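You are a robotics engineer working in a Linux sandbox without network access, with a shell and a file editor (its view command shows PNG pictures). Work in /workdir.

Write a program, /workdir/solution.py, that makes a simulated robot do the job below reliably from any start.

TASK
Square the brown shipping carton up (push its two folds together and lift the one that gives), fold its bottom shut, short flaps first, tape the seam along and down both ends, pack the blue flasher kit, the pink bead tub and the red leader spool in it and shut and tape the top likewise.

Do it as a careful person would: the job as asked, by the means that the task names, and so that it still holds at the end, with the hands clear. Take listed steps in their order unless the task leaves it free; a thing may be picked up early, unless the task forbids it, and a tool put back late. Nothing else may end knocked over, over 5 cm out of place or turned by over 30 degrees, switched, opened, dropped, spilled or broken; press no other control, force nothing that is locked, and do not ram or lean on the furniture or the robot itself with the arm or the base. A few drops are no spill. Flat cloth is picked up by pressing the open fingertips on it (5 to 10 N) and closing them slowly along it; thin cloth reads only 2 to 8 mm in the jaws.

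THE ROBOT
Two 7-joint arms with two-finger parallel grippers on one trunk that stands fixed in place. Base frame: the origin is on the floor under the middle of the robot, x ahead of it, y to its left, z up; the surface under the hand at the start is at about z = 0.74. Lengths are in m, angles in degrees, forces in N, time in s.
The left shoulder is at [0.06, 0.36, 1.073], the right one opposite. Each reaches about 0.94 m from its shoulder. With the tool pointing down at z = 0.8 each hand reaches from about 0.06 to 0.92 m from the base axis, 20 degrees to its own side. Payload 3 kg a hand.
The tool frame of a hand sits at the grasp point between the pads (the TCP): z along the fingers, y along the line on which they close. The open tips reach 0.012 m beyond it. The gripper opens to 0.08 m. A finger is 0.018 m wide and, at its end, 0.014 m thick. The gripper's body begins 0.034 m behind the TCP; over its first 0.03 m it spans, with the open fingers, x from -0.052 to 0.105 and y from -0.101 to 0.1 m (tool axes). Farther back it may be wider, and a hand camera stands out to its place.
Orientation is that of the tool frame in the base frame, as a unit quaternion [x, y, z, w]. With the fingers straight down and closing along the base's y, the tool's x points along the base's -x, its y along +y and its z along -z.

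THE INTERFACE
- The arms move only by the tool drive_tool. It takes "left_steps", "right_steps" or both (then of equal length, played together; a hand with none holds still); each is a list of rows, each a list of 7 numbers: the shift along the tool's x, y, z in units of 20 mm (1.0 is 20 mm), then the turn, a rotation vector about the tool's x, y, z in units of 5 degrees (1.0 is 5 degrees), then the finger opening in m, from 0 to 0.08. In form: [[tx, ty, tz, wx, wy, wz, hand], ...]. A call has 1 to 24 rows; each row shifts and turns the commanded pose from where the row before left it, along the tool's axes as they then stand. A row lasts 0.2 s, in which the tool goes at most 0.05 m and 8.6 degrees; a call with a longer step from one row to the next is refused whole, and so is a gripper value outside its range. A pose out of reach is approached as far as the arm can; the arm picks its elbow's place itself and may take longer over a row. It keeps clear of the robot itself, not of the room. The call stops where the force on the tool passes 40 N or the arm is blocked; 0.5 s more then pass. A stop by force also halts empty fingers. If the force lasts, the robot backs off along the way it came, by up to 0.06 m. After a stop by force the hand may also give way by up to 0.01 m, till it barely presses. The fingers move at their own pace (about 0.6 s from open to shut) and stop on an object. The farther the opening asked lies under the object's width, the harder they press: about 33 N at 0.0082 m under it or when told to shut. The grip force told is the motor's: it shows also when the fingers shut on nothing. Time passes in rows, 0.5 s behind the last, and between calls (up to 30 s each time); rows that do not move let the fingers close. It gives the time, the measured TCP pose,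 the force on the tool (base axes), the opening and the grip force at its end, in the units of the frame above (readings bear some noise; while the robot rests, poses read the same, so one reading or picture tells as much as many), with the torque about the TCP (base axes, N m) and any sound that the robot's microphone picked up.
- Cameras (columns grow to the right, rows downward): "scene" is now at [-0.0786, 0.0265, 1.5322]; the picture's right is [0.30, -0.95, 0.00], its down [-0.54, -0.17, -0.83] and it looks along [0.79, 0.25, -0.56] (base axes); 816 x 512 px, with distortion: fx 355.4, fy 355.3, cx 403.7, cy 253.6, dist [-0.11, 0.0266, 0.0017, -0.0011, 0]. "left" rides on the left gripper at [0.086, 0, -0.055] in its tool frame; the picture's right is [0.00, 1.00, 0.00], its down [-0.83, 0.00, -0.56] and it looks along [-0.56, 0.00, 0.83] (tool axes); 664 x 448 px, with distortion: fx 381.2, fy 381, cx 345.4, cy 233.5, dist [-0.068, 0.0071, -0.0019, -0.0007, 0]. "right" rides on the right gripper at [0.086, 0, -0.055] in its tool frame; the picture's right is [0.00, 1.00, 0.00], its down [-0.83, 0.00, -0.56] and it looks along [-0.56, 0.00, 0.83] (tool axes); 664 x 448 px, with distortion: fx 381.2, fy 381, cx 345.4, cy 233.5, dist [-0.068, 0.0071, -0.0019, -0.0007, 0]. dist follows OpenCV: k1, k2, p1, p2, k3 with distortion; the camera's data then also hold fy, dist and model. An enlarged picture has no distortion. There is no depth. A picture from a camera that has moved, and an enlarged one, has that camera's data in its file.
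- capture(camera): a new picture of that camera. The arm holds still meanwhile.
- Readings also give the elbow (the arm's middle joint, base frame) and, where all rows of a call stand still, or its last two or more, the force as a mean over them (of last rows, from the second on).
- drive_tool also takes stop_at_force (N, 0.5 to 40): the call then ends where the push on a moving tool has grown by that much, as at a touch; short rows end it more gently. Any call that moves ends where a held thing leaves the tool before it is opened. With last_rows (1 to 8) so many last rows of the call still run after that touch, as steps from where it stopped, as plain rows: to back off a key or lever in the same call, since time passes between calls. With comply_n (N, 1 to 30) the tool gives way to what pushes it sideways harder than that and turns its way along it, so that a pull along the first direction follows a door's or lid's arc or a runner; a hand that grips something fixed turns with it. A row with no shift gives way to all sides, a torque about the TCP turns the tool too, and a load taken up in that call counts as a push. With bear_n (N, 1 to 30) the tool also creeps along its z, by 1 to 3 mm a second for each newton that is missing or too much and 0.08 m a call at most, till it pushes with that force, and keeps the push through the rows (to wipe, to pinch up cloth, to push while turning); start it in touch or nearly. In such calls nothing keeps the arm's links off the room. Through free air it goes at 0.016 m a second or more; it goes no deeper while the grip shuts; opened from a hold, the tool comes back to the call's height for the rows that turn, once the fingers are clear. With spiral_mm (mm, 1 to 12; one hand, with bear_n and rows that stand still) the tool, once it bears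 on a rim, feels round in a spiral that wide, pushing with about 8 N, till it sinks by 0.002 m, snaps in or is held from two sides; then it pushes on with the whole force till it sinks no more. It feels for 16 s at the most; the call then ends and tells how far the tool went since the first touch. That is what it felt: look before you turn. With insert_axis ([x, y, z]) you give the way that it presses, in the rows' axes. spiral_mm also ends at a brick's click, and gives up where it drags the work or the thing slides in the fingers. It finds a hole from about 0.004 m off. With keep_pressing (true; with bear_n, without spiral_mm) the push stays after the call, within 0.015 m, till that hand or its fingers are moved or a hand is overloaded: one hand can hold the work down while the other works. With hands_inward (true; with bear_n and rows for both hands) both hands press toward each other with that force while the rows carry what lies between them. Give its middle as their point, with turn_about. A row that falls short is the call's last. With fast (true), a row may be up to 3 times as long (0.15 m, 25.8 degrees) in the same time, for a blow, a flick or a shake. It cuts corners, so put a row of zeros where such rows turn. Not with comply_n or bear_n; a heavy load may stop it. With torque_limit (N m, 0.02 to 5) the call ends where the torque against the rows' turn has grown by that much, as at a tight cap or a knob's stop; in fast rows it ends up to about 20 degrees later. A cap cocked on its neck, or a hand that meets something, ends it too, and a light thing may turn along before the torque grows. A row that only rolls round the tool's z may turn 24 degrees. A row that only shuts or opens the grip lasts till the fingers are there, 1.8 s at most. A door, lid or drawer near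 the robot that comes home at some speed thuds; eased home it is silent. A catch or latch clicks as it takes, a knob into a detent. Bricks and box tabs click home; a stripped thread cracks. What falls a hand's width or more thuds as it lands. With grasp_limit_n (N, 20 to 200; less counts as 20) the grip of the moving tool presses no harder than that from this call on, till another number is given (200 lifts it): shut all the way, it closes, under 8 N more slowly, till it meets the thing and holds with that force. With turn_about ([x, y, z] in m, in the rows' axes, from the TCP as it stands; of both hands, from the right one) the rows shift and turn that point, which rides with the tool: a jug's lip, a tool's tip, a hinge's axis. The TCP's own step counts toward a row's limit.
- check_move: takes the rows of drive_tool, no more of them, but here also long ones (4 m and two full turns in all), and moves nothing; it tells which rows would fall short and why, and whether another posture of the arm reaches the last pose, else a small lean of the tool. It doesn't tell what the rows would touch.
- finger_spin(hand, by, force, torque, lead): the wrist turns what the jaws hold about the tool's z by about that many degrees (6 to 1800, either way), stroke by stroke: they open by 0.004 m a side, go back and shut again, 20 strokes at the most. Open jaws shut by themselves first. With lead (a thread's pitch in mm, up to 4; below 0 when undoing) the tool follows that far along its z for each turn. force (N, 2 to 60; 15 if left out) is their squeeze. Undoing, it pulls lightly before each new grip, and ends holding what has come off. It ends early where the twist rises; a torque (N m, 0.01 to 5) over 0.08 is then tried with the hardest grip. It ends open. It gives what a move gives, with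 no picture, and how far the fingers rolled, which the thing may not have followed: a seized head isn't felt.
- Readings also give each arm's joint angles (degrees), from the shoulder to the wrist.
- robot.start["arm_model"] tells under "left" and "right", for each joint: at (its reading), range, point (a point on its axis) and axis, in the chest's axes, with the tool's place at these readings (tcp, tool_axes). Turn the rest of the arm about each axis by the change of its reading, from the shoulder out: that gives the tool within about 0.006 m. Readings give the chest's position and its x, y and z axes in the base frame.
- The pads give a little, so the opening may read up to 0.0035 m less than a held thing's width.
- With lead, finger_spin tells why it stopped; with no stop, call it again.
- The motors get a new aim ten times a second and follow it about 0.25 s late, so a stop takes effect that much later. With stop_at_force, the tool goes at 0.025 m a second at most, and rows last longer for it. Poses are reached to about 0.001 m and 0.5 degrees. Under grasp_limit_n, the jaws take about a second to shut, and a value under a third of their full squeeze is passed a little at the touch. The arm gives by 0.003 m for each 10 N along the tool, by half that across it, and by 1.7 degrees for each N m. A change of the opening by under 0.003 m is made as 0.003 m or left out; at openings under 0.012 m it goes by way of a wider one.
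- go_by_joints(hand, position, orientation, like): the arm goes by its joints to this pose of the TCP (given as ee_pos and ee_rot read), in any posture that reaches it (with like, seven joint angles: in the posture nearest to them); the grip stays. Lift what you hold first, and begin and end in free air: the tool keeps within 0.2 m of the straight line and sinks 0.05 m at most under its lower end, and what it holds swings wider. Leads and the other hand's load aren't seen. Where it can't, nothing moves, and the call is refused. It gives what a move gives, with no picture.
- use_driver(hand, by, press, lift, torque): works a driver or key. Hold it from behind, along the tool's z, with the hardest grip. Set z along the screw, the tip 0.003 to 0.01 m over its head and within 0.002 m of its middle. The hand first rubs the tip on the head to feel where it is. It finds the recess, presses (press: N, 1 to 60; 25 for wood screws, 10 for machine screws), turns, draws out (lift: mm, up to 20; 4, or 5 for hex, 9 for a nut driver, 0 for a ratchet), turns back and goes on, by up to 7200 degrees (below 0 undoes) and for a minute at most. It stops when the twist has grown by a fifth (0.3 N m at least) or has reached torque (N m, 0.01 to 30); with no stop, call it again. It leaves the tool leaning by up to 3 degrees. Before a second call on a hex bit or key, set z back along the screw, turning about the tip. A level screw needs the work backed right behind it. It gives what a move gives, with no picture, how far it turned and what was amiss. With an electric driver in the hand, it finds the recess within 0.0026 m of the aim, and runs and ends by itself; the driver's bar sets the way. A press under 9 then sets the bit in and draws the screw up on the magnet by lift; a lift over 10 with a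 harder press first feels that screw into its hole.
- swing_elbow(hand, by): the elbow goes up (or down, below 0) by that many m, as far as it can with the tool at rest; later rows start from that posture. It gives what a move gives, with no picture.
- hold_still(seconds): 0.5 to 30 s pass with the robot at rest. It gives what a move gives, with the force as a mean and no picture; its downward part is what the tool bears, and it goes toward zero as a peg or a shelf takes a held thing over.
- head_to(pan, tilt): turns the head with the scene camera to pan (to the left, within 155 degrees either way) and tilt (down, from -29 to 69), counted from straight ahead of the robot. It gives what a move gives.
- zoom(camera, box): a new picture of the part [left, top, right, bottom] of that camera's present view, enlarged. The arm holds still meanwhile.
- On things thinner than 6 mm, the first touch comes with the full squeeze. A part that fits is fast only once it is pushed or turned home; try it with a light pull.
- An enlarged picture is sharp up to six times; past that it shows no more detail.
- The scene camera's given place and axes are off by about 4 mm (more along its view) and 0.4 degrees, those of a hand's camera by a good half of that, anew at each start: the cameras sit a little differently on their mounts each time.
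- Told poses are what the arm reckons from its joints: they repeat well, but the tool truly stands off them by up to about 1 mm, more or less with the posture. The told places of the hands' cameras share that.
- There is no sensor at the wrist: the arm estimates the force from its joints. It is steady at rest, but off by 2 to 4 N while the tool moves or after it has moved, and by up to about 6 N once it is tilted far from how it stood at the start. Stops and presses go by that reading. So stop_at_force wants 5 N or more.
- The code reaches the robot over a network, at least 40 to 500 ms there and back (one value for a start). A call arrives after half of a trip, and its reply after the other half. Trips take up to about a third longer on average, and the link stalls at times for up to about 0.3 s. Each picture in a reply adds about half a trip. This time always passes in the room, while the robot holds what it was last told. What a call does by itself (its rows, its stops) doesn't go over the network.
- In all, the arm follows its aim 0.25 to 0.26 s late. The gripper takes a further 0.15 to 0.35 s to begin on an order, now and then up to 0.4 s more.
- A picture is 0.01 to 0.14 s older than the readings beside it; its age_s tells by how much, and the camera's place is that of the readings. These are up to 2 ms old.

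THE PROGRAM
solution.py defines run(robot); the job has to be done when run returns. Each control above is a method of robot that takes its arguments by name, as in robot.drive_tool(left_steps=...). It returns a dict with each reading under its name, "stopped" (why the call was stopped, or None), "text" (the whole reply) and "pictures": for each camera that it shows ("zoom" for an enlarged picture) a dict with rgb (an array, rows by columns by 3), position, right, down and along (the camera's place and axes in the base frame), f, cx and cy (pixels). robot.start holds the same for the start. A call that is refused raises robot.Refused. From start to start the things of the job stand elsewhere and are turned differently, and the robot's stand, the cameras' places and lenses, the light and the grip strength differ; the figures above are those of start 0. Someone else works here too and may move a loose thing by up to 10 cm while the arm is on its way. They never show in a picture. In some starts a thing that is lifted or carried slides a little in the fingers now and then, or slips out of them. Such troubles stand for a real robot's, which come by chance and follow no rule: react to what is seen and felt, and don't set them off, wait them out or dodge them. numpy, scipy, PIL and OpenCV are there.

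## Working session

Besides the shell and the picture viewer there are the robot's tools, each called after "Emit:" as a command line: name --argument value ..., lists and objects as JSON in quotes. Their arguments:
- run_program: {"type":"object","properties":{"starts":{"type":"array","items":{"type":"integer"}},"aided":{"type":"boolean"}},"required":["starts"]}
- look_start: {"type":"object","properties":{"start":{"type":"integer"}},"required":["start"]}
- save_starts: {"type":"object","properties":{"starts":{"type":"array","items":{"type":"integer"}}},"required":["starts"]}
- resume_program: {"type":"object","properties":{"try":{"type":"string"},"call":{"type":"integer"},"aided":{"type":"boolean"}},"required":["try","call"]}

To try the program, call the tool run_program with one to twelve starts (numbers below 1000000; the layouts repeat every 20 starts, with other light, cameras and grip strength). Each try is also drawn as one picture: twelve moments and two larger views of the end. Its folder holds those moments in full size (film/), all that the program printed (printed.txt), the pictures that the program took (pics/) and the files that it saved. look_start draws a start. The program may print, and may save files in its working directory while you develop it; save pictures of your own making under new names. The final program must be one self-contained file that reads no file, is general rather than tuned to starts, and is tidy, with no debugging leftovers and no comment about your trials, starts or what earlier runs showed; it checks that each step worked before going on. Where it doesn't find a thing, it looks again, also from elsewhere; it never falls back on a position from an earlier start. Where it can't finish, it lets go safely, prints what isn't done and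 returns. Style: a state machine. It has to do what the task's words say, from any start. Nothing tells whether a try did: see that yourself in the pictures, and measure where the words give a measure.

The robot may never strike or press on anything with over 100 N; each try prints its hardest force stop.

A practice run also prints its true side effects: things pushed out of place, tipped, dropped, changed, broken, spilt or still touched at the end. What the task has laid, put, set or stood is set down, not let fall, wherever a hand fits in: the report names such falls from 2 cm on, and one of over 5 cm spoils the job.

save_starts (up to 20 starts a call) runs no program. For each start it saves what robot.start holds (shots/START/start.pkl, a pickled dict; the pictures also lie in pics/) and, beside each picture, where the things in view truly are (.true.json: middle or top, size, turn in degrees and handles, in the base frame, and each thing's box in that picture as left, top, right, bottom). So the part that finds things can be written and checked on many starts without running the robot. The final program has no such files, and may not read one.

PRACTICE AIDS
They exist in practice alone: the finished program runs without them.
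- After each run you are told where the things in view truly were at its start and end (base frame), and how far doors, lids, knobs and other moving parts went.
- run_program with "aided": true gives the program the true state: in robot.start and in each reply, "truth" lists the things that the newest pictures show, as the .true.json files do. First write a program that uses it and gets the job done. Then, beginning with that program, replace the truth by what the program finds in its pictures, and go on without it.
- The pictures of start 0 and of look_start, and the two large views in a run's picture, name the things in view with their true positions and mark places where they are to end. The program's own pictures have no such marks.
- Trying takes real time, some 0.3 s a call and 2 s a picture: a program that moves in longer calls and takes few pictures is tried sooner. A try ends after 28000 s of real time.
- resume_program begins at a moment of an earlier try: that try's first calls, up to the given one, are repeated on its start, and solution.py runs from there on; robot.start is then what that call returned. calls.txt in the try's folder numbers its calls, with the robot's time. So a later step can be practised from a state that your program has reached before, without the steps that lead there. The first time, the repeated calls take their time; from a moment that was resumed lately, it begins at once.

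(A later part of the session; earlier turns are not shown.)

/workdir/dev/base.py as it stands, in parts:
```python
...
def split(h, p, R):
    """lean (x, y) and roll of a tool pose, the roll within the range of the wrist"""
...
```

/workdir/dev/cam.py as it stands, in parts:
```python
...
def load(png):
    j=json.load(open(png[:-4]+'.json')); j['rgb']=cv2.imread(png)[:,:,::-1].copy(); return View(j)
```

```bash
cd /workdir; for s in 17 18; do echo == $s; cat runs/061_start$s/log.txt | cut -c1-220 | sed -n '/-- slide/,$p' | head -90; done
```

```text
== 17
-- slide from call 124 t 219.1
[125] hover: L[ 0. -1.  1.] R[ 1. -2.  0.] E0.31,-0.36 C[0.383, -0.092, 0.866] y-95 t90 bbf=51 fbf=53 lbf=89 lw=88 rbf=89
[127] pinched: L[1. 6. 1.] R[-0. -8.  0.] E0.28,-0.36 C[0.39, -0.086, 0.867] y-97 t90 bbf=57 fbf=52 lbf=89 lw=88 rbf=89
[128] moved: L[5. 5. 1.] R[-3. -8. -1.] E0.27,-0.34 C[0.348, -0.067, 0.869] y-137 t90 bbf=58 fbf=52 lbf=87 lw=90 rbf=88
[137] look bottom_roof C[0.348, -0.067, 0.866] y-137 t90 bbf=51 fbf=52 lbf=87 lw=90 rbf=87 gun[0.396, -0.562, 0.769] kit[0.603, 0.257, 0.755] tub[0.501, 0.282, 0.757] spool[0.378, 0.29, 0.756]
[140] look gun_above C[0.348, -0.067, 0.866] y-137 t90 bbf=51 fbf=52 lbf=87 lw=90 rbf=87 gun[0.396, -0.562, 0.769] kit[0.603, 0.257, 0.755] tub[0.501, 0.282, 0.757] spool[0.378, 0.29, 0.756]
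-- gun from call 140 t 246.4
[141] hover: L[-1.  0.  0.] R[-1. -0.  2.] E0.38,-0.36 C[0.348, -0.067, 0.866] y-137 t90 bbf=51 fbf=52 lbf=87 lw=90 rbf=87
[145] lifted: L[ 1. -1.  0.] R[ 1. -0. -4.] E0.38,-0.29 C[0.348, -0.067, 0.866] y-137 t90 bbf=51 fbf=52 lbf=87 lw=90 rbf=87
[146] look gun_lifted C[0.348, -0.067, 0.866] y-137 t90 bbf=51 fbf=52 lbf=87 lw=90 rbf=87 gun[0.394, -0.562, 0.994] kit[0.603, 0.257, 0.755] tub[0.501, 0.282, 0.757] spool[0.378, 0.29, 0.756]
-- tape from call 146 t 254.8
[147] hover: L[ 1. -1.  1.] R[ 1. -0. -3.] E0.26,-0.29 C[0.348, -0.067, 0.866] y-137 t90 bbf=51 fbf=52 lbf=87 lw=90 rbf=87
[150] held: L[ 1.  0. 26.] R[ 1. -1. -3.] E0.24,-0.29 C[0.348, -0.068, 0.866] y-137 t90 bbf=90 fbf=90 lbf=90 lw=90 rbf=90
[162] wall 0.0025 [-0.0109  0.0012 -0.0616] []: L[ 2. -0. 27.] R[ 3. -1. -5.] E0.24,-0.36 C[0.348, -0.068, 0.866] y-137 t90 bbf=90 fbf=90 lbf=90 lw=90 rbf=90
[163] up [-0.0084  0.0008 -0.0058] []: L[ 3. -1. 25.] R[ 4. -0. -6.] E0.24,-0.36 C[0.348, -0.068, 0.866] y-137 t90 bbf=90 fbf=90 lbf=90 lw=90 rbf=90
[169] top 0.0090 [ 0.0313 -0.0008  0.0088] []: L[ 3. -1. 24.] R[ 0. -3. -0.] E0.24,-0.37 C[0.348, -0.068, 0.866] y-137 t90 bbf=90 fbf=90 lbf=90 lw=90 rbf=90
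[171] side: L[-4.  1. 17.] R[ 2. -6.  9.] E0.27,-0.37 C[0.347, -0.066, 0.866] y-139 t90 bbf=53 fbf=90 lbf=90 lw=90 rbf=90
[172] look tape_side C[0.347, -0.066, 0.866] y-139 t90 bbf=53 fbf=90 lbf=90 lw=90 rbf=90 gun[0.493, -0.028, 1.071] kit[0.603, 0.257, 0.755] tub[0.501, 0.282, 0.757] spool[0.378, 0.29, 0.756]
[175] end [0.2199 0.0004 0.0135] []: L[-2. -1. 15.] R[ 3. -3.  1.] E0.27,-0.35 C[0.347, -0.066, 0.866] y-139 t90 bbf=45 fbf=90 lbf=90 lw=90 rbf=90
[182] wall 0.0028 [ 0.2424 -0.0004 -0.0123] []: L[-2.  0. 17.] R[-2. -6. -5.] E0.27,-0.36 C[0.347, -0.067, 0.866] y-139 t90 bbf=45 fbf=90 lbf=90 lw=90 rbf=90
[183] down [ 0.2394 -0.0004 -0.0617] []: L[-2. -0. 16.] R[-2. -7. -5.] E0.27,-0.39 C[0.347, -0.067, 0.866] y-139 t90 bbf=45 fbf=90 lbf=90 lw=90 rbf=90
[184] look tape_down C[0.347, -0.067, 0.866] y-139 t90 bbf=45 fbf=90 lbf=90 lw=90 rbf=90 gun[0.231, -0.268, 0.964] kit[0.603, 0.257, 0.755] tub[0.501, 0.282, 0.757] spool[0.378, 0.29, 0.756]
[185] cut -46 []: L[-2. -0. 16.] R[-2. -5. -6.] E0.27,-0.37 C[0.347, -0.067, 0.866] y-139 t90 bbf=45 fbf=90 lbf=90 lw=90 rbf=90
[186] cut -42 []: L[-2.  0. 17.] R[-4. -8. -3.] E0.27,-0.36 C[0.347, -0.067, 0.866] y-139 t90 bbf=45 fbf=90 lbf=90 lw=92 rbf=90
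[187] cut -38 []: L[ 0.  3. 15.] R[ -7. -10.   3.] E0.27,-0.36 C[0.348, -0.066, 0.866] y-138 t90 bbf=45 fbf=90 lbf=90 lw=92 rbf=90
[188] cut -34 []: L[ 2.  4. 14.] R[ -9. -14.   6.] E0.27,-0.36 C[0.349, -0.065, 0.866] y-138 t90 bbf=45 fbf=90 lbf=90 lw=92 rbf=90
[191] look gun_after C[0.349, -0.068, 0.866] y-138 t90 bbf=45 fbf=53 lbf=88 lw=92 rbf=89 gun[0.324, -0.252, 1.113] kit[0.603, 0.257, 0.755] tub[0.501, 0.282, 0.757] spool[0.378, 0.29, 0.756]
-- back from call 195 t 342.8
[201] look bottom_taped C[0.349, -0.068, 0.866] y-138 t90 bbf=45 fbf=53 lbf=88 lw=92 rbf=89 gun[0.4, -0.563, 0.769] kit[0.603, 0.257, 0.755] tub[0.501, 0.282, 0.757] spool[0.378, 0.29, 0.756]
-- slide from call 201 t 349.3
[202] hover: L[ 1. -0.  2.] R[ 2. -3. -1.] E0.27,-0.29 C[0.349, -0.068, 0.866] y-138 t90 bbf=45 fbf=53 lbf=88 lw=92 rbf=89
[204] pinched: L[6. 6. 2.] R[-4. -9.  2.] E0.25,-0.31 C[0.36, -0.069, 0.866] y-140 t90 bbf=57 fbf=53 lbf=87 lw=90 rbf=88
[205] moved: L[-1.  3.  0.] R[ 1. -8. -1.] E0.28,-0.38 C[0.381, -0.107, 0.868] y-92 t90 bbf=57 fbf=53 lbf=87 lw=90 rbf=88
[214] look bottom_back C[0.381, -0.107, 0.866] y-92 t90 bbf=53 fbf=52 lbf=87 lw=90 rbf=87 gun[0.4, -0.563, 0.769] kit[0.603, 0.257, 0.755] tub[0.501, 0.282, 0.757] spool[0.378, 0.29, 0.756]
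-- lay from call 214 t 373.7
[215] hover: L[ 1. -1.  3.] R[ 2. -5. -2.] E0.31,-0.41 C[0.381, -0.107, 0.866] y-92 t90 bbf=53 fbf=52 lbf=87 lw=90 rbf=87
[217] pinched: L[0. 4. 4.] R[ 2. -9. -0.] E0.28,-0.40 C[0.381, -0.107, 0.866] y-92 t90 bbf=52 fbf=52 lbf=87 lw=90 rbf=87
[219] moved: L[-2.  2.  3.] R[ 1. -6.  2.] E0.28,-0.38 C[0.452, -0.109, 0.743] y-90 t0 bbf=52 fbf=52 lbf=87 lw=90 rbf=87
[228] look lying_shut C[0.451, -0.11, 0.742] y-89 t0 bbf=52 lbf=87 lw=90 rbf=87 gun[0.4, -0.563, 0.769] kit[0.603, 0.257, 0.755] tub[0.501, 0.282, 0.757] spool[0.378, 0.29, 0.756]
-- upright from call 228 t 400.7
[229] hover: L[ 0. -1.  3.] R[ 0. -5.  2.] E0.31,-0.41 C[0.451, -0.11, 0.742] y-89 t0 bbf=52 fbf=51 lbf=87 lw=90 rbf=87
[231] pinched: L[-2.  6.  3.] R[ 0. -9.  2.] E0.28,-0.40 C[0.452, -0.11, 0.742] y-89 t0 bbf=52 fbf=51 lbf=87 lw=90 rbf=87
[233] moved: L[-1.  3.  2.] R[-3. -8.  7.] E0.26,-0.39 C[0.525, -0.111, 0.796] y-91 t89 bbf=87 fbf=87 lbf=90 lw=90 rbf=90
[242] look top_empty C[0.464, -0.111, 0.875] y-90 t127 lbf=87 lw=90 rbf=87 gun[0.4, -0.563, 0.769] kit[0.603, 0.257, 0.755] tub[0.501, 0.282, 0.757] spool[0.378, 0.29, 0.756]
-- spread from call 242 t 427.9
[243] hover: L[ 2. -2. -1.] R[ 2. -2.  1.] E0.30,-0.34 C[0.464, -0.111, 0.875] y-90 t127 bbf=53 fbf=52 lbf=87 lw=90 rbf=87
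[245] o40: L[2. 0. 5.] R[ 0. -2.  1.] E0.27,-0.32 C[0.459, -0.111, 0.868] y-91 t123 bbf=57 fbf=52 ftf=35 lbf=87 lw=90 rbf=88
[246] o92: L[-2. -0. 10.] R[ 2. -2.  2.] E0.24,-0.32 C[0.43, -0.111, 0.886] y-91 t135 bbf=52 fbf=52 ftf=87 lbf=87 lw=90 rbf=87
[255] look top_pack0 C[0.445, -0.112, 0.877] y-91 t128 ftf=50 lbf=87 lw=90 rbf=87 gun[0.4, -0.563, 0.769] kit[0.603, 0.257, 0.755] tub[0.501, 0.282, 0.757] spool[0.378, 0.29, 0.756]
[258] look item0_above C[0.445, -0.112, 0.877] y-91 t128 fbf=51 ftf=50 lbf=87 lw=90 rbf=87 gun[0.4, -0.563, 0.769] kit[0.603, 0.257, 0.755] tub[0.501, 0.282, 0.757] spool[0.378, 0.29, 0.756]
-- blue flasher kit from call 258 t 457.8
[259] hover: L[0. 2. 2.] R[ 1. -2.  1.] E0.34,-0.35 C[0.445, -0.112, 0.877] y-91 t128 fbf=51 ftf=50 lbf=87 lw=90 rbf=87
[262] gripped 0.0488: L[ 0. -2. -0.] R[ 1. -2.  0.] E0.33,-0.35 C[0.445, -0.112, 0.877] y-91 t128 bbf=52 fbf=51 ftf=50 lbf=87 lw=90
[264] over: L[3. 1. 2.] R[-1. -1.  1.] E0.24,-0.35 C[0.446, -0.112, 0.876] y-91 t128 bbf=52 fbf=51 ftf=53 lbf=87 lw=90 rbf=87
[265] look blue flasher kit_over C[0.446, -0.112, 0.876] y-91 t128 bbf=52 fbf=51 ftf=53 lbf=87 lw=90 rbf=87 kit[0.383, -0.11, 0.933] tub[0.501, 0.282, 0.757] spool[0.378, 0.29, 0.756]
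[266] in: L[ 3.  0. 11.] R[-1. -1.  2.] E0.21,-0.35 C[0.483, -0.112, 0.853] y-91 t115 bbf=65 fbf=54 ftf=143 lbf=88 lw=90 rbf=88
  stop 267 stopped in row 8 (left hand): the force on the tool changed by as much as was asked; the commanded pose now lies on the row's line, as far along as the tool got [] [2.5 1.5 1.1] [-1.2 -1.4  1.5] [ 0.3768 -0.11
[267] down True [0.0027 0.0006 0.0419]: L[2. 2. 1.] R[-1. -1.  2.] E0.20,-0.35 C[0.49, -0.111, 0.843] y-91 t111 bbf=69 fbf=64 ftf=135 lbf=88 lw=90 rbf=88
[275] look top_pack1 C[0.491, -0.113, 0.878] y-91 t129 ftf=77 lbf=87 lw=90 rbf=87 gun[0.4, -0.563, 0.769] kit[0.407, -0.11, 0.79] tub[0.501, 0.282, 0.757] spool[0.378, 0.29, 0.756]
[278] look item1_above C[0.491, -0.113, 0.878] y-91 t129 bbf=51 fbf=52 ftf=77 lbf=87 lw=90 rbf=87 gun[0.4, -0.563, 0.769] kit[0.407, -0.11, 0.79] tub[0.501, 0.282, 0.757] spool[0.378, 0.29, 0.756]
-- pink bead tub from call 278 t 489.6
[279] hover: L[ 0. -1.  1.] R[-0. -2.  1.] E0.33,-0.35 C[0.491, -0.113, 0.878] y-91 t129 bbf=51 fbf=52 ftf=77 lbf=87 lw=90 rbf=87
[282] gripped 0.0508: L[ 1. -1.  0.] R[-1. -2.  1.] E0.33,-0.35 C[0.491, -0.113, 0.878] y-91 t129 bbf=51 fbf=52 ftf=77 lbf=87 lw=90 rbf=87
[284] over: L[1. 1. 0.] R[-1. -1.  1.] E0.23,-0.35 C[0.491, -0.113, 0.878] y-91 t129 bbf=51 fbf=52 ftf=77 lbf=87 lw=90 rbf=87
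[285] look pink bead tub_over C[0.491, -0.113, 0.878] y-91 t129 bbf=51 fbf=52 ftf=77 lbf=87 lw=90 rbf=87 kit[0.407, -0.11, 0.79] tub[0.4, -0.111, 0.937] spool[0.378, 0.29, 0.756]
[286] in: L[0. 0. 3.] R[-1. -1.  1.] E0.22,-0.35 C[0.525, -0.117, 0.858] y-95 t118 bbf=62 fbf=51 ftf=88 lbf=88 lw=90 rbf=88
  stop 287 stopped in row 9 (left hand): the force on the tool changed by as much as was asked; the commanded pose now lies on the row's line, as far along as the tool got [] [1.4 0.5 1.7] [-0.3 -1.6  0.6] [ 0.4059 -0.11
[287] down True [-0.0002 -0.0008  0.0363]: L[1. 0. 2.] R[-0. -2.  1.] E0.21,-0.35 C[0.525, -0.117, 0.858] y-95 t118 bbf=62 fbf=45 ftf=121 lbf=88 lw=90 rbf=88
[295] look top_pack2 C[0.543, -0.114, 0.858] y-92 t118 ftf=77 lbf=88 lw=90 rbf=88 gun[0.4, -0.563, 0.769] kit[0.487, -0.111, 0.763] tub[0.448, -0.117, 0.8] spool[0.378, 0.29, 0.756]
[298] look item2_above C[0.543, -0.114, 0.858] y-92 t118 bbf=62 ftf=77 lbf=88 lw=90 rbf=88 gun[0.4, -0.563, 0.769] kit[0.487, -0.111, 0.763] tub[0.448, -0.117, 0.8] spool[0.378, 0.29, 0.756]
-- red leader spool from call 298 t 520.6
[299] hover: L[1. 0. 3.] R[ 2. -0. -0.] E0.34,-0.35 C[0.543, -0.114, 0.858] y-92 t118 bbf=62 ftf=77 lbf=88 lw=90 rbf=88
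[302] gripped 0.0552: L[-0. -1.  3.] R[ 1. -1. -0.] E0.34,-0.35 C[0.543, -0.114, 0.858] y-92 t118 bbf=62 ftf=77 lbf=88 lw=90 rbf=88
[305] over: L[-0. -0. -0.] R[ 1.  0. -0.] E0.24,-0.35 C[0.543, -0.114, 0.858] y-92 t118 bbf=62 fbf=43 ftf=77 lbf=88 lw=90 rbf=88
[306] look red leader spool_over C[0.543, -0.114, 0.858] y-92 t118 bbf=62 fbf=43 ftf=77 lbf=88 lw=90 rbf=88 kit[0.487, -0.111, 0.763] tub[0.448, -0.117, 0.8] spool[0.504, -0.113, 0.935]
[307] in: L[-1. -0.  2.] R[ 0. -0. -1.] E0.21,-0.35 C[0.595, -0.115, 0.839] y-92 t104 bbf=68 fbf=64 ftf=113 lbf=88 lw=90 rbf=88
  stop 308 stopped in row 9 (left hand): the force on the tool changed by as much as was asked; the commanded pose now lies on the row's line, as far along as the tool got [] [-1.6 -0.5  0.9] [-0.4 -0.6 -0.2] [ 0.4986 -0
[308] down True [-0.0008  0.0002  0.0378]: L[-2. -0.  1.] R[-0. -1. -0.] E0.20,-0.35 C[0.583, -0.115, 0.844] y-92 t111 bbf=69 fbf=64 ftf=138 lbf=88 lw=90 rbf=88
[316] look top_open C[0.581, -0.115, 0.87] y-92 t124 ftf=62 lbf=87 lw=90 rbf=88 gun[0.4, -0.563, 0.769] kit[0.524, -0.112, 0.771] tub[0.57, -0.121, 0.791] spool[0.534, -0.111, 0.813]
-- short from call 316 t 548.2
[317] hover: L[-1. -0.  2.] R[ 2. -3.  2.] E0.31,-0.36 C[0.581, -0.115, 0.87] y-92 t124 bbf=56 fbf=50 ftf=62 lbf=87 lw=90 rbf=88
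  stop 319 stopped in row 8 (right hand): the force on the tool passed its limit at 44 N (the readings are from after the stop); the commanded pose is now the measured one [] [-0.3  9.9  1.3] [ -0.1 -13.5   0.7] [0.5187 
TROUBLE stopped in row 8 (right hand): the force on the tool passed its limit at 44 N (the readings are from after the stop); the commanded pose is now the measured one 319 [25.7, 15.3, 5.7, 129.0, 76.4, 37.2, -34.7] [-4
== 18
-- slide from call 125 t 230.5
[126] hover: L[-1.  2. -1.] R[ 0. -3.  2.] E0.27,-0.36 C[0.449, -0.155, 0.866] y-95 t90 bbf=50 fbf=52 lbf=87 lw=90 rbf=87
[128] pinched: L[-1.  6.  1.] R[ 2. -9.  2.] E0.24,-0.36 C[0.458, -0.149, 0.866] y-99 t90 bbf=57 fbf=52 lbf=87 lw=90 rbf=88
[129] moved: L[ 4.  4. -2.] R[-2. -2.  1.] E0.22,-0.35 C[0.5, -0.055, 0.868] y-157 t90 bbf=57 fbf=52 lbf=87 lw=90 rbf=88
[138] look bottom_roof C[0.501, -0.055, 0.866] y-158 t90 bbf=50 fbf=52 lbf=87 lw=90 rbf=87 gun[0.546, -0.663, 0.769] kit[0.713, 0.132, 0.755] tub[0.615, 0.137, 0.757] spool[0.495, 0.177, 0.756]
[141] look gun_above C[0.501, -0.055, 0.866] y-158 t90 bbf=50 fbf=52 lbf=87 lw=90 rbf=87 gun[0.546, -0.663, 0.769] kit[0.713, 0.132, 0.755] tub[0.615, 0.137, 0.757] spool[0.495, 0.177, 0.756]
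-- gun from call 141 t 259.9
[142] hover: L[-1. -1. -2.] R[-0.  0.  1.] E0.36,-0.43 C[0.501, -0.055, 0.866] y-158 t90 bbf=50 fbf=52 lbf=87 lw=90 rbf=87
[146] lifted: L[-2.  1. -2.] R[ 1. -1. -5.] E0.36,-0.41 C[0.501, -0.055, 0.866] y-158 t90 bbf=50 fbf=52 lbf=87 lw=90 rbf=87
[147] look gun_lifted C[0.501, -0.055, 0.866] y-158 t90 bbf=50 fbf=52 lbf=87 lw=90 rbf=87 gun[0.544, -0.663, 0.994] kit[0.713, 0.132, 0.755] tub[0.615, 0.137, 0.757] spool[0.495, 0.177, 0.756]
-- tape from call 147 t 269.2
[148] hover: L[ 1.  1. -0.] R[ 1. -1. -4.] E0.22,-0.41 C[0.501, -0.055, 0.866] y-158 t90 bbf=50 fbf=52 lbf=87 lw=90 rbf=87
[151] held: L[-1.  2. 23.] R[ 1. -0. -4.] E0.20,-0.41 C[0.502, -0.056, 0.866] y-158 t90 bbf=90 btf=3 fbf=90 lbf=90 lw=90 rbf=90
[162] wall 0.0010 [-0.0115  0.0001 -0.0618] []: L[ 1.  1. 22.] R[ 4. -1. -0.] E0.20,-0.34 C[0.502, -0.057, 0.866] y-158 t90 bbf=90 btf=3 fbf=90 lbf=90 lw=90 rbf=90
[163] up [-0.0071 -0.0006 -0.0045] []: L[ 1.  1. 22.] R[ 3. -1.  1.] E0.20,-0.35 C[0.502, -0.057, 0.866] y-158 t90 bbf=90 btf=3 fbf=90 lbf=90 lw=90 rbf=90
[171] top 0.0050 [ 0.0328 -0.0016  0.0054] []: L[ 1.  1. 22.] R[ 2. -2.  6.] E0.20,-0.36 C[0.502, -0.057, 0.866] y-158 t90 bbf=90 btf=3 fbf=90 lbf=90 lw=90 rbf=90
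[173] side: L[-3.  1. 16.] R[ 2. -5. 16.] E0.26,-0.36 C[0.501, -0.055, 0.866] y-159 t90 bbf=53 fbf=90 lbf=90 lw=90 rbf=90
[174] look tape_side C[0.501, -0.055, 0.866] y-159 t90 bbf=53 fbf=90 lbf=90 lw=90 rbf=90 gun[0.648, -0.07, 1.071] kit[0.713, 0.132, 0.755] tub[0.615, 0.137, 0.757] spool[0.495, 0.177, 0.756]
[177] end [0.2245 0.0003 0.0068] []: L[-2.  0. 14.] R[ 1. -2.  3.] E0.26,-0.36 C[0.501, -0.056, 0.866] y-159 t90 bbf=44 fbf=90 lbf=90 lw=90 rbf=90
[186] wall -0.0001 [ 0.2407  0.0002 -0.012 ] []: L[-2. -0. 14.] R[-2. -3. -0.] E0.26,-0.37 C[0.502, -0.056, 0.866] y-159 t90 bbf=44 fbf=90 lbf=90 lw=90 rbf=90
[187] down [ 0.2381  0.0009 -0.0611] []: L[-2.  0. 14.] R[-0. -4.  0.] E0.26,-0.38 C[0.502, -0.056, 0.866] y-158 t90 bbf=44 fbf=90 lbf=90 lw=91 rbf=90
[188] look tape_down C[0.502, -0.056, 0.866] y-158 t90 bbf=44 fbf=90 lbf=90 lw=91 rbf=90 gun[0.322, -0.209, 0.969] kit[0.713, 0.132, 0.755] tub[0.615, 0.137, 0.757] spool[0.495, 0.177, 0.756]
[189] cut -46 []: L[-1.  0. 14.] R[ 0. -1.  0.] E0.26,-0.37 C[0.502, -0.056, 0.866] y-158 t90 bbf=44 fbf=90 lbf=90 lw=91 rbf=90
[190] cut -42 []: L[-1.  0. 13.] R[ 2. -2. -1.] E0.26,-0.37 C[0.502, -0.056, 0.866] y-158 t90 bbf=44 fbf=90 lbf=90 lw=91 rbf=90
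[191] cut -38 []: L[-2.  0. 13.] R[-2. -4.  2.] E0.26,-0.37 C[0.502, -0.056, 0.866] y-158 t90 bbf=44 fbf=90 lbf=90 lw=92 rbf=90
[192] cut -34 []: L[-0.  2. 14.] R[-8. -7.  7.] E0.26,-0.37 C[0.503, -0.055, 0.866] y-158 t90 bbf=44 fbf=90 lbf=90 lw=92 rbf=90
[195] look gun_after C[0.502, -0.057, 0.866] y-158 t90 bbf=44 fbf=53 lbf=88 lw=92 rbf=89 gun[0.413, -0.226, 1.117] kit[0.713, 0.132, 0.755] tub[0.615, 0.137, 0.757] spool[0.495, 0.177, 0.756]
-- back from call 199 t 362.8
[205] look bottom_taped C[0.502, -0.057, 0.866] y-158 t90 bbf=44 fbf=53 lbf=88 lw=92 rbf=89 gun[0.547, -0.665, 0.769] kit[0.713, 0.132, 0.755] tub[0.615, 0.137, 0.757] spool[0.495, 0.177, 0.756]
-- slide from call 205 t 369.8
[206] hover: L[ 1. -1. -0.] R[ 2. -0.  2.] E0.20,-0.33 C[0.502, -0.057, 0.866] y-158 t90 bbf=44 fbf=53 lbf=88 lw=92 rbf=89
[208] pinched: L[ 8.  2. -1.] R[-6. -3.  4.] E0.20,-0.34 C[0.514, -0.063, 0.867] y-160 t90 bbf=56 fbf=52 lbf=87 lw=90 rbf=88
[209] moved: L[0. 4. 2.] R[ 2. -5.  1.] E0.23,-0.38 C[0.45, -0.155, 0.869] y-92 t90 bbf=56 fbf=52 lbf=87 lw=90 rbf=88
[218] look bottom_back C[0.45, -0.155, 0.866] y-93 t90 bbf=52 fbf=52 lbf=87 lw=90 rbf=87 gun[0.547, -0.665, 0.769] kit[0.713, 0.132, 0.755] tub[0.615, 0.137, 0.757] spool[0.495, 0.177, 0.756]
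-- lay from call 218 t 396.1
[219] hover: L[-0. -0. -2.] R[ 1. -3.  4.] E0.28,-0.42 C[0.45, -0.155, 0.866] y-93 t90 bbf=52 fbf=52 lbf=87 lw=90 rbf=87
[221] pinched: L[ 1.  5. -2.] R[ 1. -8.  3.] E0.26,-0.41 C[0.45, -0.155, 0.866] y-92 t90 bbf=52 fbf=52 lbf=87 lw=90 rbf=87
[223] moved: L[-1.  5.  1.] R[ 1. -5.  3.] E0.25,-0.39 C[0.497, -0.16, 0.745] y-90 t0 bbf=52 fbf=52 lbf=87 lw=90 rbf=87
[232] look lying_shut C[0.496, -0.159, 0.742] y-90 t0 bbf=52 lbf=87 lw=90 rbf=87 gun[0.547, -0.665, 0.769] kit[0.713, 0.132, 0.755] tub[0.615, 0.137, 0.757] spool[0.495, 0.177, 0.756]
-- upright from call 232 t 423.9
[233] hover: L[-0.  1. -2.] R[ 1. -2.  4.] E0.28,-0.41 C[0.496, -0.159, 0.742] y-90 t0 bbf=52 fbf=52 lbf=87 lw=90 rbf=87
[235] pinched: L[ 0.  3. -1.] R[ 1. -5.  5.] E0.25,-0.40 C[0.496, -0.159, 0.742] y-90 t0 bbf=52 fbf=52 lbf=87 lw=90 rbf=87
[237] moved: L[-2.  4.  4.] R[ 1. -6.  4.] E0.23,-0.40 C[0.59, -0.158, 0.803] y-89 t91 bbf=84 fbf=84 lbf=89 lw=90 rbf=89
[246] look top_empty C[0.536, -0.159, 0.875] y-90 t127 lbf=87 lw=90 rbf=87 gun[0.547, -0.665, 0.769] kit[0.713, 0.132, 0.755] tub[0.615, 0.137, 0.757] spool[0.495, 0.177, 0.756]
-- spread from call 246 t 451.8
[247] hover: L[ 1.  1. -0.] R[ 1. -1. -0.] E0.26,-0.34 C[0.536, -0.159, 0.875] y-90 t127 bbf=53 fbf=52 lbf=87 lw=90 rbf=87
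[249] o40: L[ 1. -0.  7.] R[ 1. -1.  1.] E0.23,-0.33 C[0.524, -0.161, 0.872] y-91 t125 bbf=55 fbf=52 ftf=35 lbf=87 lw=90 rbf=87
[250] o92: L[-1.  1.  8.] R[2. 0. 1.] E0.21,-0.33 C[0.503, -0.161, 0.885] y-91 t134 bbf=53 fbf=50 ftf=86 lbf=87 lw=90 rbf=87
[259] look top_pack0 C[0.517, -0.161, 0.876] y-92 t128 ftf=50 lbf=87 lw=90 rbf=87 gun[0.547, -0.665, 0.769] kit[0.713, 0.132, 0.755] tub[0.615, 0.137, 0.757] spool[0.495, 0.177, 0.756]
[262] look item0_above C[0.517, -0.161, 0.876] y-92 t128 bbf=52 fbf=50 ftf=50 lbf=87 lw=90 rbf=87 kit[0.713, 0.132, 0.755] tub[0.615, 0.137, 0.757] spool[0.495, 0.177, 0.756]
-- blue flasher kit from call 262 t 483.2
[263] hover: L[ 0.  1. -2.] R[ 2. -0.  0.] E0.26,-0.37 C[0.517, -0.161, 0.876] y-92 t128 bbf=52 fbf=50 ftf=50 lbf=87 lw=90 rbf=87
[266] gripped 0.0490: L[-2. -1. -0.] R[2. 0. 0.] E0.25,-0.37 C[0.517, -0.161, 0.876] y-92 t128 bbf=52 fbf=50 ftf=50 lbf=87 lw=90 rbf=87
[268] over: L[1. 2. 0.] R[2. 1. 1.] E0.17,-0.37 C[0.517, -0.161, 0.876] y-92 t128 bbf=52 fbf=50 ftf=51 lbf=87 lw=90 rbf=87
[269] look blue flasher kit_over C[0.517, -0.161, 0.876] y-92 t128 bbf=52 fbf=50 ftf=51 lbf=87 lw=90 rbf=87 kit[0.455, -0.161, 0.935] tub[0.615, 0.137, 0.757] spool[0.495, 0.177, 0.756]
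[270] in: L[1. 0. 4.] R[2. 1. 1.] E0.15,-0.37 C[0.554, -0.161, 0.853] y-91 t115 bbf=65 fbf=55 ftf=143 lbf=88 lw=90 rbf=88
  stop 271 stopped in row 3 (left hand): the force on the tool changed by as much as was asked; the commanded pose now lies on the row's line, as far along as the tool got [] [ 0.8  0.2 -2.4] [2.1 0.1 0.5] [ 0.4482 -0.16
[271] down True [ 0.0031 -0.0019  0.0694]: L[ 1.  0. -2.] R[2. 0. 0.] E0.15,-0.37 C[0.556, -0.162, 0.852] y-91 t112 bbf=64 fbf=54 ftf=132 lbf=88 lw=90 rbf=88
[279] look top_pack1 C[0.575, -0.162, 0.866] y-91 t122 ftf=76 lbf=88 lw=90 rbf=88 gun[0.547, -0.665, 0.769] kit[0.522, -0.162, 0.767] tub[0.615, 0.137, 0.757] spool[0.495, 0.177, 0.756]
[282] look item1_above C[0.575, -0.162, 0.866] y-91 t122 bbf=58 fbf=48 ftf=76 lbf=88 lw=90 kit[0.522, -0.162, 0.767] tub[0.615, 0.137, 0.757] spool[0.495, 0.177, 0.756]
-- pink bead tub from call 282 t 515.0
[283] hover: L[ 1.  1. -0.] R[ 1. -1.  1.] E0.24,-0.37 C[0.575, -0.162, 0.866] y-91 t122 bbf=58 fbf=48 ftf=76 lbf=88 lw=90
[286] gripped 0.0512: L[ 1.  1. -1.] R[ 1. -0.  1.] E0.23,-0.37 C[0.575, -0.162, 0.866] y-91 t122 bbf=58 fbf=48 ftf=76 lbf=88 lw=90 rbf=88
[288] over: L[ 0.  2. -2.] R[ 2. -0.  1.] E0.16,-0.37 C[0.575, -0.162, 0.866] y-91 t122 bbf=58 fbf=48 ftf=76 lbf=88 lw=90 rbf=88
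[289] look pink bead tub_over C[0.575, -0.162, 0.866] y-91 t122 bbf=58 fbf=48 ftf=76 lbf=88 lw=90 rbf=88 kit[0.522, -0.162, 0.767] tub[0.479, -0.161, 0.937] spool[0.495, 0.177, 0.756]
[290] in: L[-0.  2.  2.] R[ 2. -0.  1.] E0.15,-0.37 C[0.594, -0.163, 0.857] y-93 t117 bbf=63 fbf=48 ftf=94 lbf=88 lw=90 rbf=88
  stop 291 stopped in row 10 (left hand): the force on the tool changed by as much as was asked; the commanded pose now lies on the row's line, as far along as the tool got [] [-1.4 -1.8 -1.9] [ 1.5 -0.4  0.8] [ 0.4864 -
[291] down True [ 0.0013 -0.0012  0.0333]: L[-1. -2. -2.] R[ 2. -0.  1.] E0.14,-0.37 C[0.604, -0.163, 0.857] y-92 t117 bbf=63 fbf=48 ftf=123 lbf=88 lw=90 rbf=88
[299] look top_pack2 C[0.621, -0.162, 0.859] y-91 t118 ftf=76 lbf=88 lw=90 rbf=88 gun[0.547, -0.665, 0.769] kit[0.564, -0.163, 0.763] tub[0.535, -0.163, 0.8] spool[0.495, 0.177, 0.756]
[302] look item2_above C[0.621, -0.162, 0.859] y-91 t118 bbf=62 fbf=44 ftf=76 lbf=88 lw=90 rbf=88 kit[0.564, -0.163, 0.763] tub[0.535, -0.163, 0.8] spool[0.495, 0.177, 0.756]
-- red leader spool from call 302 t 547.0
[303] hover: L[-0.  2. -3.] R[ 1. -1.  1.] E0.29,-0.37 C[0.621, -0.162, 0.859] y-91 t118 bbf=62 fbf=44 ftf=76 lbf=88 lw=90 rbf=88
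[306] gripped 0.0554: L[ 2.  0. -2.] R[ 1. -1.  1.] E0.26,-0.37 C[0.621, -0.162, 0.859] y-91 t118 bbf=62 fbf=44 ftf=76 lbf=88 lw=90 rbf=88
[309] over: L[-2. -0. -0.] R[1. 0. 1.] E0.19,-0.37 C[0.621, -0.162, 0.859] y-91 t118 bbf=62 fbf=44 ftf=76 lbf=88 lw=90 rbf=88
[310] look red leader spool_over C[0.621, -0.162, 0.859] y-91 t118 bbf=62 fbf=44 ftf=76 lbf=88 lw=90 rbf=88 kit[0.564, -0.163, 0.763] tub[0.535, -0.163, 0.8] spool[0.582, -0.162, 0.937]
[311] in: L[0. 3. 3.] R[1. 0. 1.] E0.17,-0.37 C[0.673, -0.164, 0.838] y-91 t103 bbf=68 fbf=64 ftf=110 lbf=88 lw=90 rbf=88
  stop 312 stopped in row 9 (left hand): the force on the tool changed by as much as was asked; the commanded pose now lies on the row's line, as far along as the tool got [] [-2.4  0.9  1.9] [0.9 0.9 1.3] [ 0.5759 -0.16
[312] down True [-0.0015 -0.001   0.0387]: L[-2.  1.  2.] R[1. 1. 1.] E0.16,-0.37 C[0.662, -0.163, 0.843] y-91 t110 bbf=70 fbf=65 ftf=137 lbf=88 lw=90 rbf=88
[320] look top_open C[0.656, -0.162, 0.871] y-91 t125 ftf=62 lbf=87 lw=90 rbf=88 gun[0.547, -0.665, 0.769] kit[0.599, -0.163, 0.772] tub[0.646, -0.168, 0.791] spool[0.615, -0.144, 0.812]
-- short from call 320 t 575.8
[321] hover: L[-3.  1. -0.] R[ 2. -1.  2.] E0.28,-0.38 C[0.656, -0.162, 0.871] y-91 t125 bbf=55 fbf=50 ftf=62 lbf=87 lw=90 rbf=88
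  stop 323 stopped in row 8 (right hand): the force on the tool passed its limit at 46 N (the readings are from after the stop); the commanded pose is now the measured one [] [-1.6  7.  -0.2] [ 1.8 -7.   0.3] [ 0.5977 -0
TROUBLE stopped in row 8 (right hand): the force on the tool passed its limit at 46 N (the readings are from after the stop); the commanded pose is now the measured one 323 [32.2, 27.3, -1.6, 111.0, 71.7, 40.3, -26.4] [-
```

```bash
cd /workdir; for s in 1 4; do echo == $s; cat runs/061_start$s/log.txt | cut -c1-200 | sed -n '/-- tape/,/-- back/p' | head -30; done; tail -12 runs/061_start4/log.txt | cut -c1-260
```

```text
== 1
-- tape from call 147 t 300.1
[148] hover: L[-0.  0.  2.] R[-0. -1. -4.] E0.24,-0.36 C[0.398, -0.062, 0.866] y-143 t90 bbf=51 fbf=52 lbf=87 lw=90 rbf=87
[151] held: L[-2.  2. 25.] R[-0.  0. -5.] E0.22,-0.36 C[0.398, -0.062, 0.866] y-144 t90 bbf=90 fbf=90 lbf=90 lw=90 rbf=90
[161] wall -0.0005 [-0.0111  0.0001 -0.0616] []: L[-2.  1. 24.] R[ 2.  1. -5.] E0.22,-0.36 C[0.398, -0.062, 0.866] y-144 t90 bbf=90 fbf=90 lbf=90 lw=90 rbf=90
[162] up [-0.0111 -0.0001 -0.007 ] [rr]: L[-2.  1. 24.] R[ 4.  2. -5.] E0.22,-0.36 C[0.398, -0.062, 0.866] y-144 t90 bbf=90 fbf=90 lbf=90 lw=90 rbf=90
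[168] top 0.0090 [ 0.033  -0.0009  0.0102] [rrrr]: L[-3.  2. 24.] R[1. 1. 6.] E0.22,-0.37 C[0.398, -0.062, 0.866] y-144 t90 bbf=90 fbf=90 lbf=90 lw=90 rbf=90
[170] side: L[-4.  0. 16.] R[0. 0. 6.] E0.26,-0.37 C[0.398, -0.062, 0.866] y-144 t90 bbf=90 fbf=90 lbf=90 lw=90 rbf=90
[171] look tape_side C[0.398, -0.062, 0.866] y-144 t90 bbf=90 fbf=90 lbf=90 lw=90 rbf=90 gun[0.55, -0.046, 1.072] kit[0.636, 0.156, 0.755] tub[0.511, 0.186, 0.757] spool[0.403, 0.175, 0.756]
[174] end [ 0.227  -0.0008  0.0078] [rrrrrrrrrrr]: L[-3. -0. 14.] R[-0. -4.  3.] E0.26,-0.35 C[0.398, -0.062, 0.866] y-144 t90 bbf=90 fbf=90 lbf=90 lw=90 rbf=90
[189] wall -0.0087 [ 0.2357  0.0002 -0.0165] [rrrrrrrrrrr]: L[-1.  0. 13.] R[-4. -4. -6.] E0.26,-0.36 C[0.399, -0.061, 0.866] y-144 t90 bbf=90 fbf=90 lbf=90 lw=90 rbf=90
[190] down [ 0.2336 -0.001  -0.0671] [rrrrrrrrrrr]: L[ 0.  2. 12.] R[-3. -4. -3.] E0.27,-0.39 C[0.4, -0.061, 0.866] y-143 t90 bbf=90 fbf=90 lbf=90 lw=90 rbf=90
[191] look tape_down C[0.4, -0.061, 0.866] y-143 t90 bbf=90 fbf=90 lbf=90 lw=90 rbf=90 gun[0.263, -0.249, 0.968] kit[0.636, 0.156, 0.755] tub[0.511, 0.186, 0.757] spool[0.403, 0.175, 0.756]
[192] cut -46 ['snap']: L[ 1.  1. 12.] R[-4. -3. -6.] E0.27,-0.37 C[0.4, -0.061, 0.866] y-143 t90 bbf=90 fbf=90 lbf=90 lw=90 rbf=90
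[195] look gun_after C[0.399, -0.06, 0.866] y-143 t90 bbf=90 fbf=90 lbf=90 lw=90 rbf=90 gun[0.351, -0.246, 1.121] kit[0.636, 0.156, 0.755] tub[0.511, 0.186, 0.757] spool[0.403, 0.175, 0.756]
-- back from call 199 t 403.5
== 4
-- tape from call 146 t 276.3
[147] hover: L[-2. -2. -0.] R[ 1.  1. -4.] E0.23,-0.39 C[0.45, -0.056, 0.866] y-151 t90 bbf=51 fbf=52 lbf=87 lw=90 rbf=87
[150] held: L[-4.  1. 21.] R[ 0.  0. -4.] E0.21,-0.39 C[0.451, -0.057, 0.866] y-151 t90 bbf=90 fbf=90 lbf=90 lw=90 rbf=90
[162] wall 0.0025 [-0.0127  0.0017 -0.0618] []: L[-3.  1. 20.] R[ 3. -1. -5.] E0.21,-0.35 C[0.451, -0.057, 0.866] y-151 t90 bbf=90 fbf=90 lbf=90 lw=90 rbf=90
[163] up [-0.0123  0.002  -0.0064] [rr]: L[-3.  1. 19.] R[ 4. -1. -5.] E0.21,-0.35 C[0.451, -0.057, 0.866] y-151 t90 bbf=90 fbf=90 lbf=90 lw=90 rbf=90
[167] top 0.0130 [0.0304 0.0022 0.0135] [rrrr]: L[-3.  1. 19.] R[ 2. -3.  2.] E0.21,-0.36 C[0.451, -0.057, 0.866] y-151 t90 bbf=90 fbf=90 lbf=90 lw=90 rbf=90
[169] side: L[-3.  0. 12.] R[ 1. -4.  3.] E0.27,-0.36 C[0.45, -0.056, 0.866] y-151 t90 bbf=90 fbf=90 lbf=90 lw=90 rbf=90
[170] look tape_side C[0.45, -0.056, 0.866] y-151 t90 bbf=90 fbf=90 lbf=90 lw=90 rbf=90 gun[0.607, -0.062, 1.072] kit[0.695, 0.237, 0.755] tub[0.572, 0.16, 0.757] spool[0.474, 0.116, 0.756]
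[173] end [0.2216 0.0008 0.0122] [rrrrrrrrrr]: L[-2.  1. 11.] R[ 1. -2. -3.] E0.27,-0.36 C[0.451, -0.057, 0.866] y-151 t90 bbf=90 fbf=90 lbf=90 lw=90 rbf=90
[177] wall 0.0071 [ 0.2428 -0.0004 -0.0127] [rrrrrrrrrr]: L[-2.  0. 11.] R[ 3. -3. -3.] E0.27,-0.36 C[0.451, -0.057, 0.866] y-151 t90 bbf=90 fbf=90 lbf=90 lw=90 rbf=90
[178] down [ 0.2413  0.0006 -0.0618] [rrrrrrrrrr]: L[-3.  1. 12.] R[-2. -4. -3.] E0.27,-0.38 C[0.451, -0.057, 0.866] y-151 t90 bbf=90 fbf=90 lbf=90 lw=90 rbf=90
[179] look tape_down C[0.451, -0.057, 0.866] y-151 t90 bbf=90 fbf=90 lbf=90 lw=90 rbf=90 gun[0.289, -0.233, 0.966] kit[0.695, 0.237, 0.755] tub[0.572, 0.16, 0.757] spool[0.474, 0.116, 0.756]
[180] cut -46 []: L[-3.  1. 12.] R[-1. -4. -5.] E0.27,-0.37 C[0.451, -0.057, 0.866] y-151 t90 bbf=90 fbf=90 lbf=90 lw=90 rbf=90
[181] cut -42 []: L[-3.  1. 12.] R[ 1. -2. -5.] E0.27,-0.37 C[0.451, -0.056, 0.866] y-151 t90 bbf=90 fbf=90 lbf=90 lw=90 rbf=90
[182] cut -38 []: L[-2.  1. 12.] R[-2. -5. -1.] E0.27,-0.37 C[0.451, -0.056, 0.866] y-151 t90 bbf=90 fbf=90 lbf=90 lw=90 rbf=90
[183] cut -34 []: L[1. 0. 9.] R[ -8. -10.   2.] E0.27,-0.37 C[0.452, -0.056, 0.866] y-150 t90 bbf=90 fbf=90 lbf=90 lw=90 rbf=90
[186] look gun_after C[0.451, -0.055, 0.866] y-150 t90 bbf=90 fbf=90 lbf=90 lw=90 rbf=90 gun[0.387, -0.237, 1.115] kit[0.695, 0.237, 0.755] tub[0.572, 0.16, 0.757] spool[0.474, 0.116, 0.756]
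-- back from call 190 t 365.9
[237] look top_empty C[0.541, -0.192, 0.792] y-90 t90 lw=90 gun[0.496, -0.645, 0.769] kit[0.695, 0.237, 0.755] tub[0.572, 0.16, 0.757] spool[0.474, 0.116, 0.756]
-- spread from call 237 t 458.5
[238] hover: L[-1. -1. -0.] R[-0. -1. -0.] E0.24,-0.34 C[0.541, -0.192, 0.792] y-90 t90 bbf=90 fbf=90 lbf=90 lw=90 rbf=90
[240] o40: L[ 7. -2. -2.] R[-5.  1. -2.] E0.22,-0.34 C[0.547, -0.191, 0.795] y-89 t91 bbf=90 btf=-39 fbf=90 ftf=-35 lbf=90 lw=90 rbf=90
[241] o92: L[ 0. -1.  5.] R[-3.  1.  4.] E0.20,-0.34 C[0.553, -0.192, 0.792] y-88 t90 bbf=90 btf=-88 fbf=90 ftf=-88 lbf=90 lw=90 rbf=90
[250] look top_pack0 C[0.557, -0.194, 0.792] y-89 t90 btf=-50 ftf=-50 lw=90 gun[0.496, -0.645, 0.769] kit[0.695, 0.237, 0.755] tub[0.572, 0.16, 0.757] spool[0.474, 0.116, 0.756]
[254] look item0_above C[0.557, -0.194, 0.792] y-89 t90 btf=-50 ftf=-50 lbf=90 lw=90 gun[0.496, -0.645, 0.769] kit[0.695, 0.237, 0.755] tub[0.572, 0.16, 0.757] spool[0.474, 0.116, 0.756]
-- blue flasher kit from call 254 t 493.0
[255] hover: L[-1. -1. -0.] R[ 1.  0. -1.] E0.30,-0.36 C[0.557, -0.194, 0.792] y-89 t90 btf=-50 ftf=-50 lbf=90 lw=90
[258] gripped 0.0490: L[-2. -2. -0.] R[ 2.  0. -1.] E0.30,-0.36 C[0.557, -0.194, 0.792] y-89 t90 btf=-50 ftf=-50 lbf=90 lw=90
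  stop 259 stopped in row 5 (left hand): the held thing left the tool; the commanded pose is now the measured one [] [-2.1 -0.8 -1.1] [ 1.9  0.6 -0.8] [0.696  0.2305 0.9088] [ 0.4647 -0.4798  1.1503]
TROUBLE stopped in row 5 (left hand): the held thing left the tool; the commanded pose is now the measured one 259 [19.4, 26.5, -12.4, 109.8, 44.0, 42.6, 80.5] [-12.9, -22.8, -6.7, 130.1, 7.2, 75.8, -111.0] C[0.557, -0.194, 0.792] y-89 t90 btf=-50 ftf=-50 lbf=
```

```bash
cd /workdir; ls dev; cat dev/showlook.py dev/mont.py dev/cam.py; ls runs/061_start17 | head -60
```

```text
base.py
c1.py
c2.py
c3.py
c4.py
c5.py
c6.py
cam.py
col.py
e1.py
e2.py
e3.py
edge.py
fake.py
k2.py
k3.py
k4.py
k5.py
kin.py
lay.py
meas.py
mont.py
s1.py
scr.py
screen.py
showlook.py
sq.py
import sys,pickle,cv2,numpy as np
rows=[]
for f in sys.argv[2:]:
    tag,pics,truth=pickle.load(open(f,'rb'))
    ims=[cv2.resize(pics[c]['rgb'][:,:,::-1],(int(pics[c]['rgb'].shape[1]*300/pics[c]['rgb'].shape[0]),300),interpolation=cv2.INTER_AREA) for c in ('left','scene','right')]
    r=np.hstack(ims); cv2.putText(r,tag,(5,20),0,0.7,(0,255,255),2); rows.append(r)
w=max(r.shape[1] for r in rows)
cv2.imwrite(sys.argv[1],np.vstack([np.pad(r,((0,0),(0,w-r.shape[1]),(0,0))) for r in rows]))
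import sys,cv2,numpy as np
out=sys.argv[1]; cols=int(sys.argv[2]); fs=sys.argv[3:]
ims=[cv2.imread(f) for f in fs]
h=max(i.shape[0] for i in ims); w=max(i.shape[1] for i in ims)
t=[]
for f,i in zip(fs,ims):
    a=np.zeros((h,w,3),np.uint8); a[:i.shape[0],:i.shape[1]]=i
    cv2.putText(a,f.split('/')[-1],(5,22),0,0.7,(0,255,255),2); t.append(a)
while len(t)%cols: t.append(np.zeros((h,w,3),np.uint8))
m=np.vstack([np.hstack(t[k:k+cols]) for k in range(0,len(t),cols)])
s=min(1,1400/m.shape[1],1000/m.shape[0])
cv2.imwrite(out,cv2.resize(m,None,fx=s,fy=s,interpolation=cv2.INTER_AREA))
import pickle,sys,json
sys.path.insert(0,'/workdir/dev')
from base import *
class View:
    def __init__(s,pic):
        s.rgb=pic['rgb']; s.p=np.array(pic['position'],float); s.R=np.array([pic['right'],pic['down'],pic['along']],float)
        s.K=np.array([[pic['f'],0,pic['cx']],[0,pic.get('fy',pic['f']),pic['cy']],[0,0,1.0]]); s.d=np.array(pic.get('dist',[0]*5),float)
    def project(s,P):
        Q=(np.asarray(P,float)-s.p)@s.R.T
        x,y=Q[...,0]/Q[...,2],Q[...,1]/Q[...,2]; r=x*x+y*y; k1,k2,p1,p2,k3=s.d
        return np.stack([s.K[0,0]*(x*k+2*p1*x*y+p2*(r+2*x*x))+s.K[0,2],s.K[1,1]*(y*k+p1*(r+2*y*y)+2*p2*x*y)+s.K[1,2]],-1)
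    def plan(s,z,x0,x1,y0,y1,px):
        x,y=np.meshgrid(np.arange(x1,x0,-px),np.arange(y1,y0,-px),indexing='ij')
        m=s.project(np.stack([x,y,np.full_like(x,z)],-1)).astype(np.float32)
        return cv2.remap(s.rgb,m[...,0],m[...,1],cv2.INTER_LINEAR)
def load(png):
    j=json.load(open(png[:-4]+'.json')); j['rgb']=cv2.imread(png)[:,:,::-1].copy(); return View(j)
calls.txt
film
film.png
log.txt
look_007_first.pkl
look_011_gun_above.pkl
look_017_gun_lifted.pkl
look_027_flat.pkl
look_030_drag_hover.pkl
look_041_dragged.pkl
look_045_open_hover.pkl
look_066_lying.pkl
look_070_stand_hover.pkl
look_083_bottom_open.pkl
look_096_bottom_short.pkl
look_124_bottom_long.pkl
look_137_bottom_roof.pkl
look_140_gun_above.pkl
look_146_gun_lifted.pkl
look_172_tape_side.pkl
look_184_tape_down.pkl
look_191_gun_after.pkl
look_201_bottom_taped.pkl
look_214_bottom_back.pkl
look_228_lying_shut.pkl
look_242_top_empty.pkl
look_255_top_pack0.pkl
look_258_item0_above.pkl
look_265_blue flasher kit_over.pkl
look_275_top_pack1.pkl
look_278_item1_above.pkl
look_285_pink bead tub_over.pkl
look_295_top_pack2.pkl
look_298_item2_above.pkl
look_306_red leader spool_over.pkl
look_316_top_open.pkl
pics
printed.txt
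solution.py
```

```bash
cd /workdir; cat > dev/sl.py <<'E'
"""sl.py out cols height cam:glob ... : montage of look pickles"""
import sys,pickle,cv2,glob,numpy as np
out,cols,H=sys.argv[1],int(sys.argv[2]),int(sys.argv[3]); t=[]
for a in sys.argv[4:]:
    cams,g=a.split(':',1)
    for f in sorted(glob.glob(g)):
        d=pickle.load(open(f,'rb'))
        for c in cams.split(','):
            if c not in d[1]: continue
            im=d[1][c]['rgb'][:,:,::-1]; im=cv2.resize(im,(int(H*1.5),H),interpolation=cv2.INTER_AREA)
            cv2.putText(im,f.split('/')[-2][4:]+' '+d[0]+' '+c,(5,16),0,0.5,(0,255,255),1); t.append(im)
while len(t)%cols: t.append(t[0]*0)
cv2.imwrite(out,np.vstack([np.hstack(t[k:k+cols]) for k in range(0,len(t),cols)]))
E
python3 dev/sl.py /tmp/a.png 4 230 $(for s in 1 4 17 18; do echo "right:runs/061_start$s/look_14*gun_lifted.pkl right:runs/061_start$s/look_1*tape_side.pkl right:runs/061_start$s/look_1*tape_down.pkl right:runs/061_start$s/look_1*gun_after.pkl"; done)
```

```text
(no output)
```

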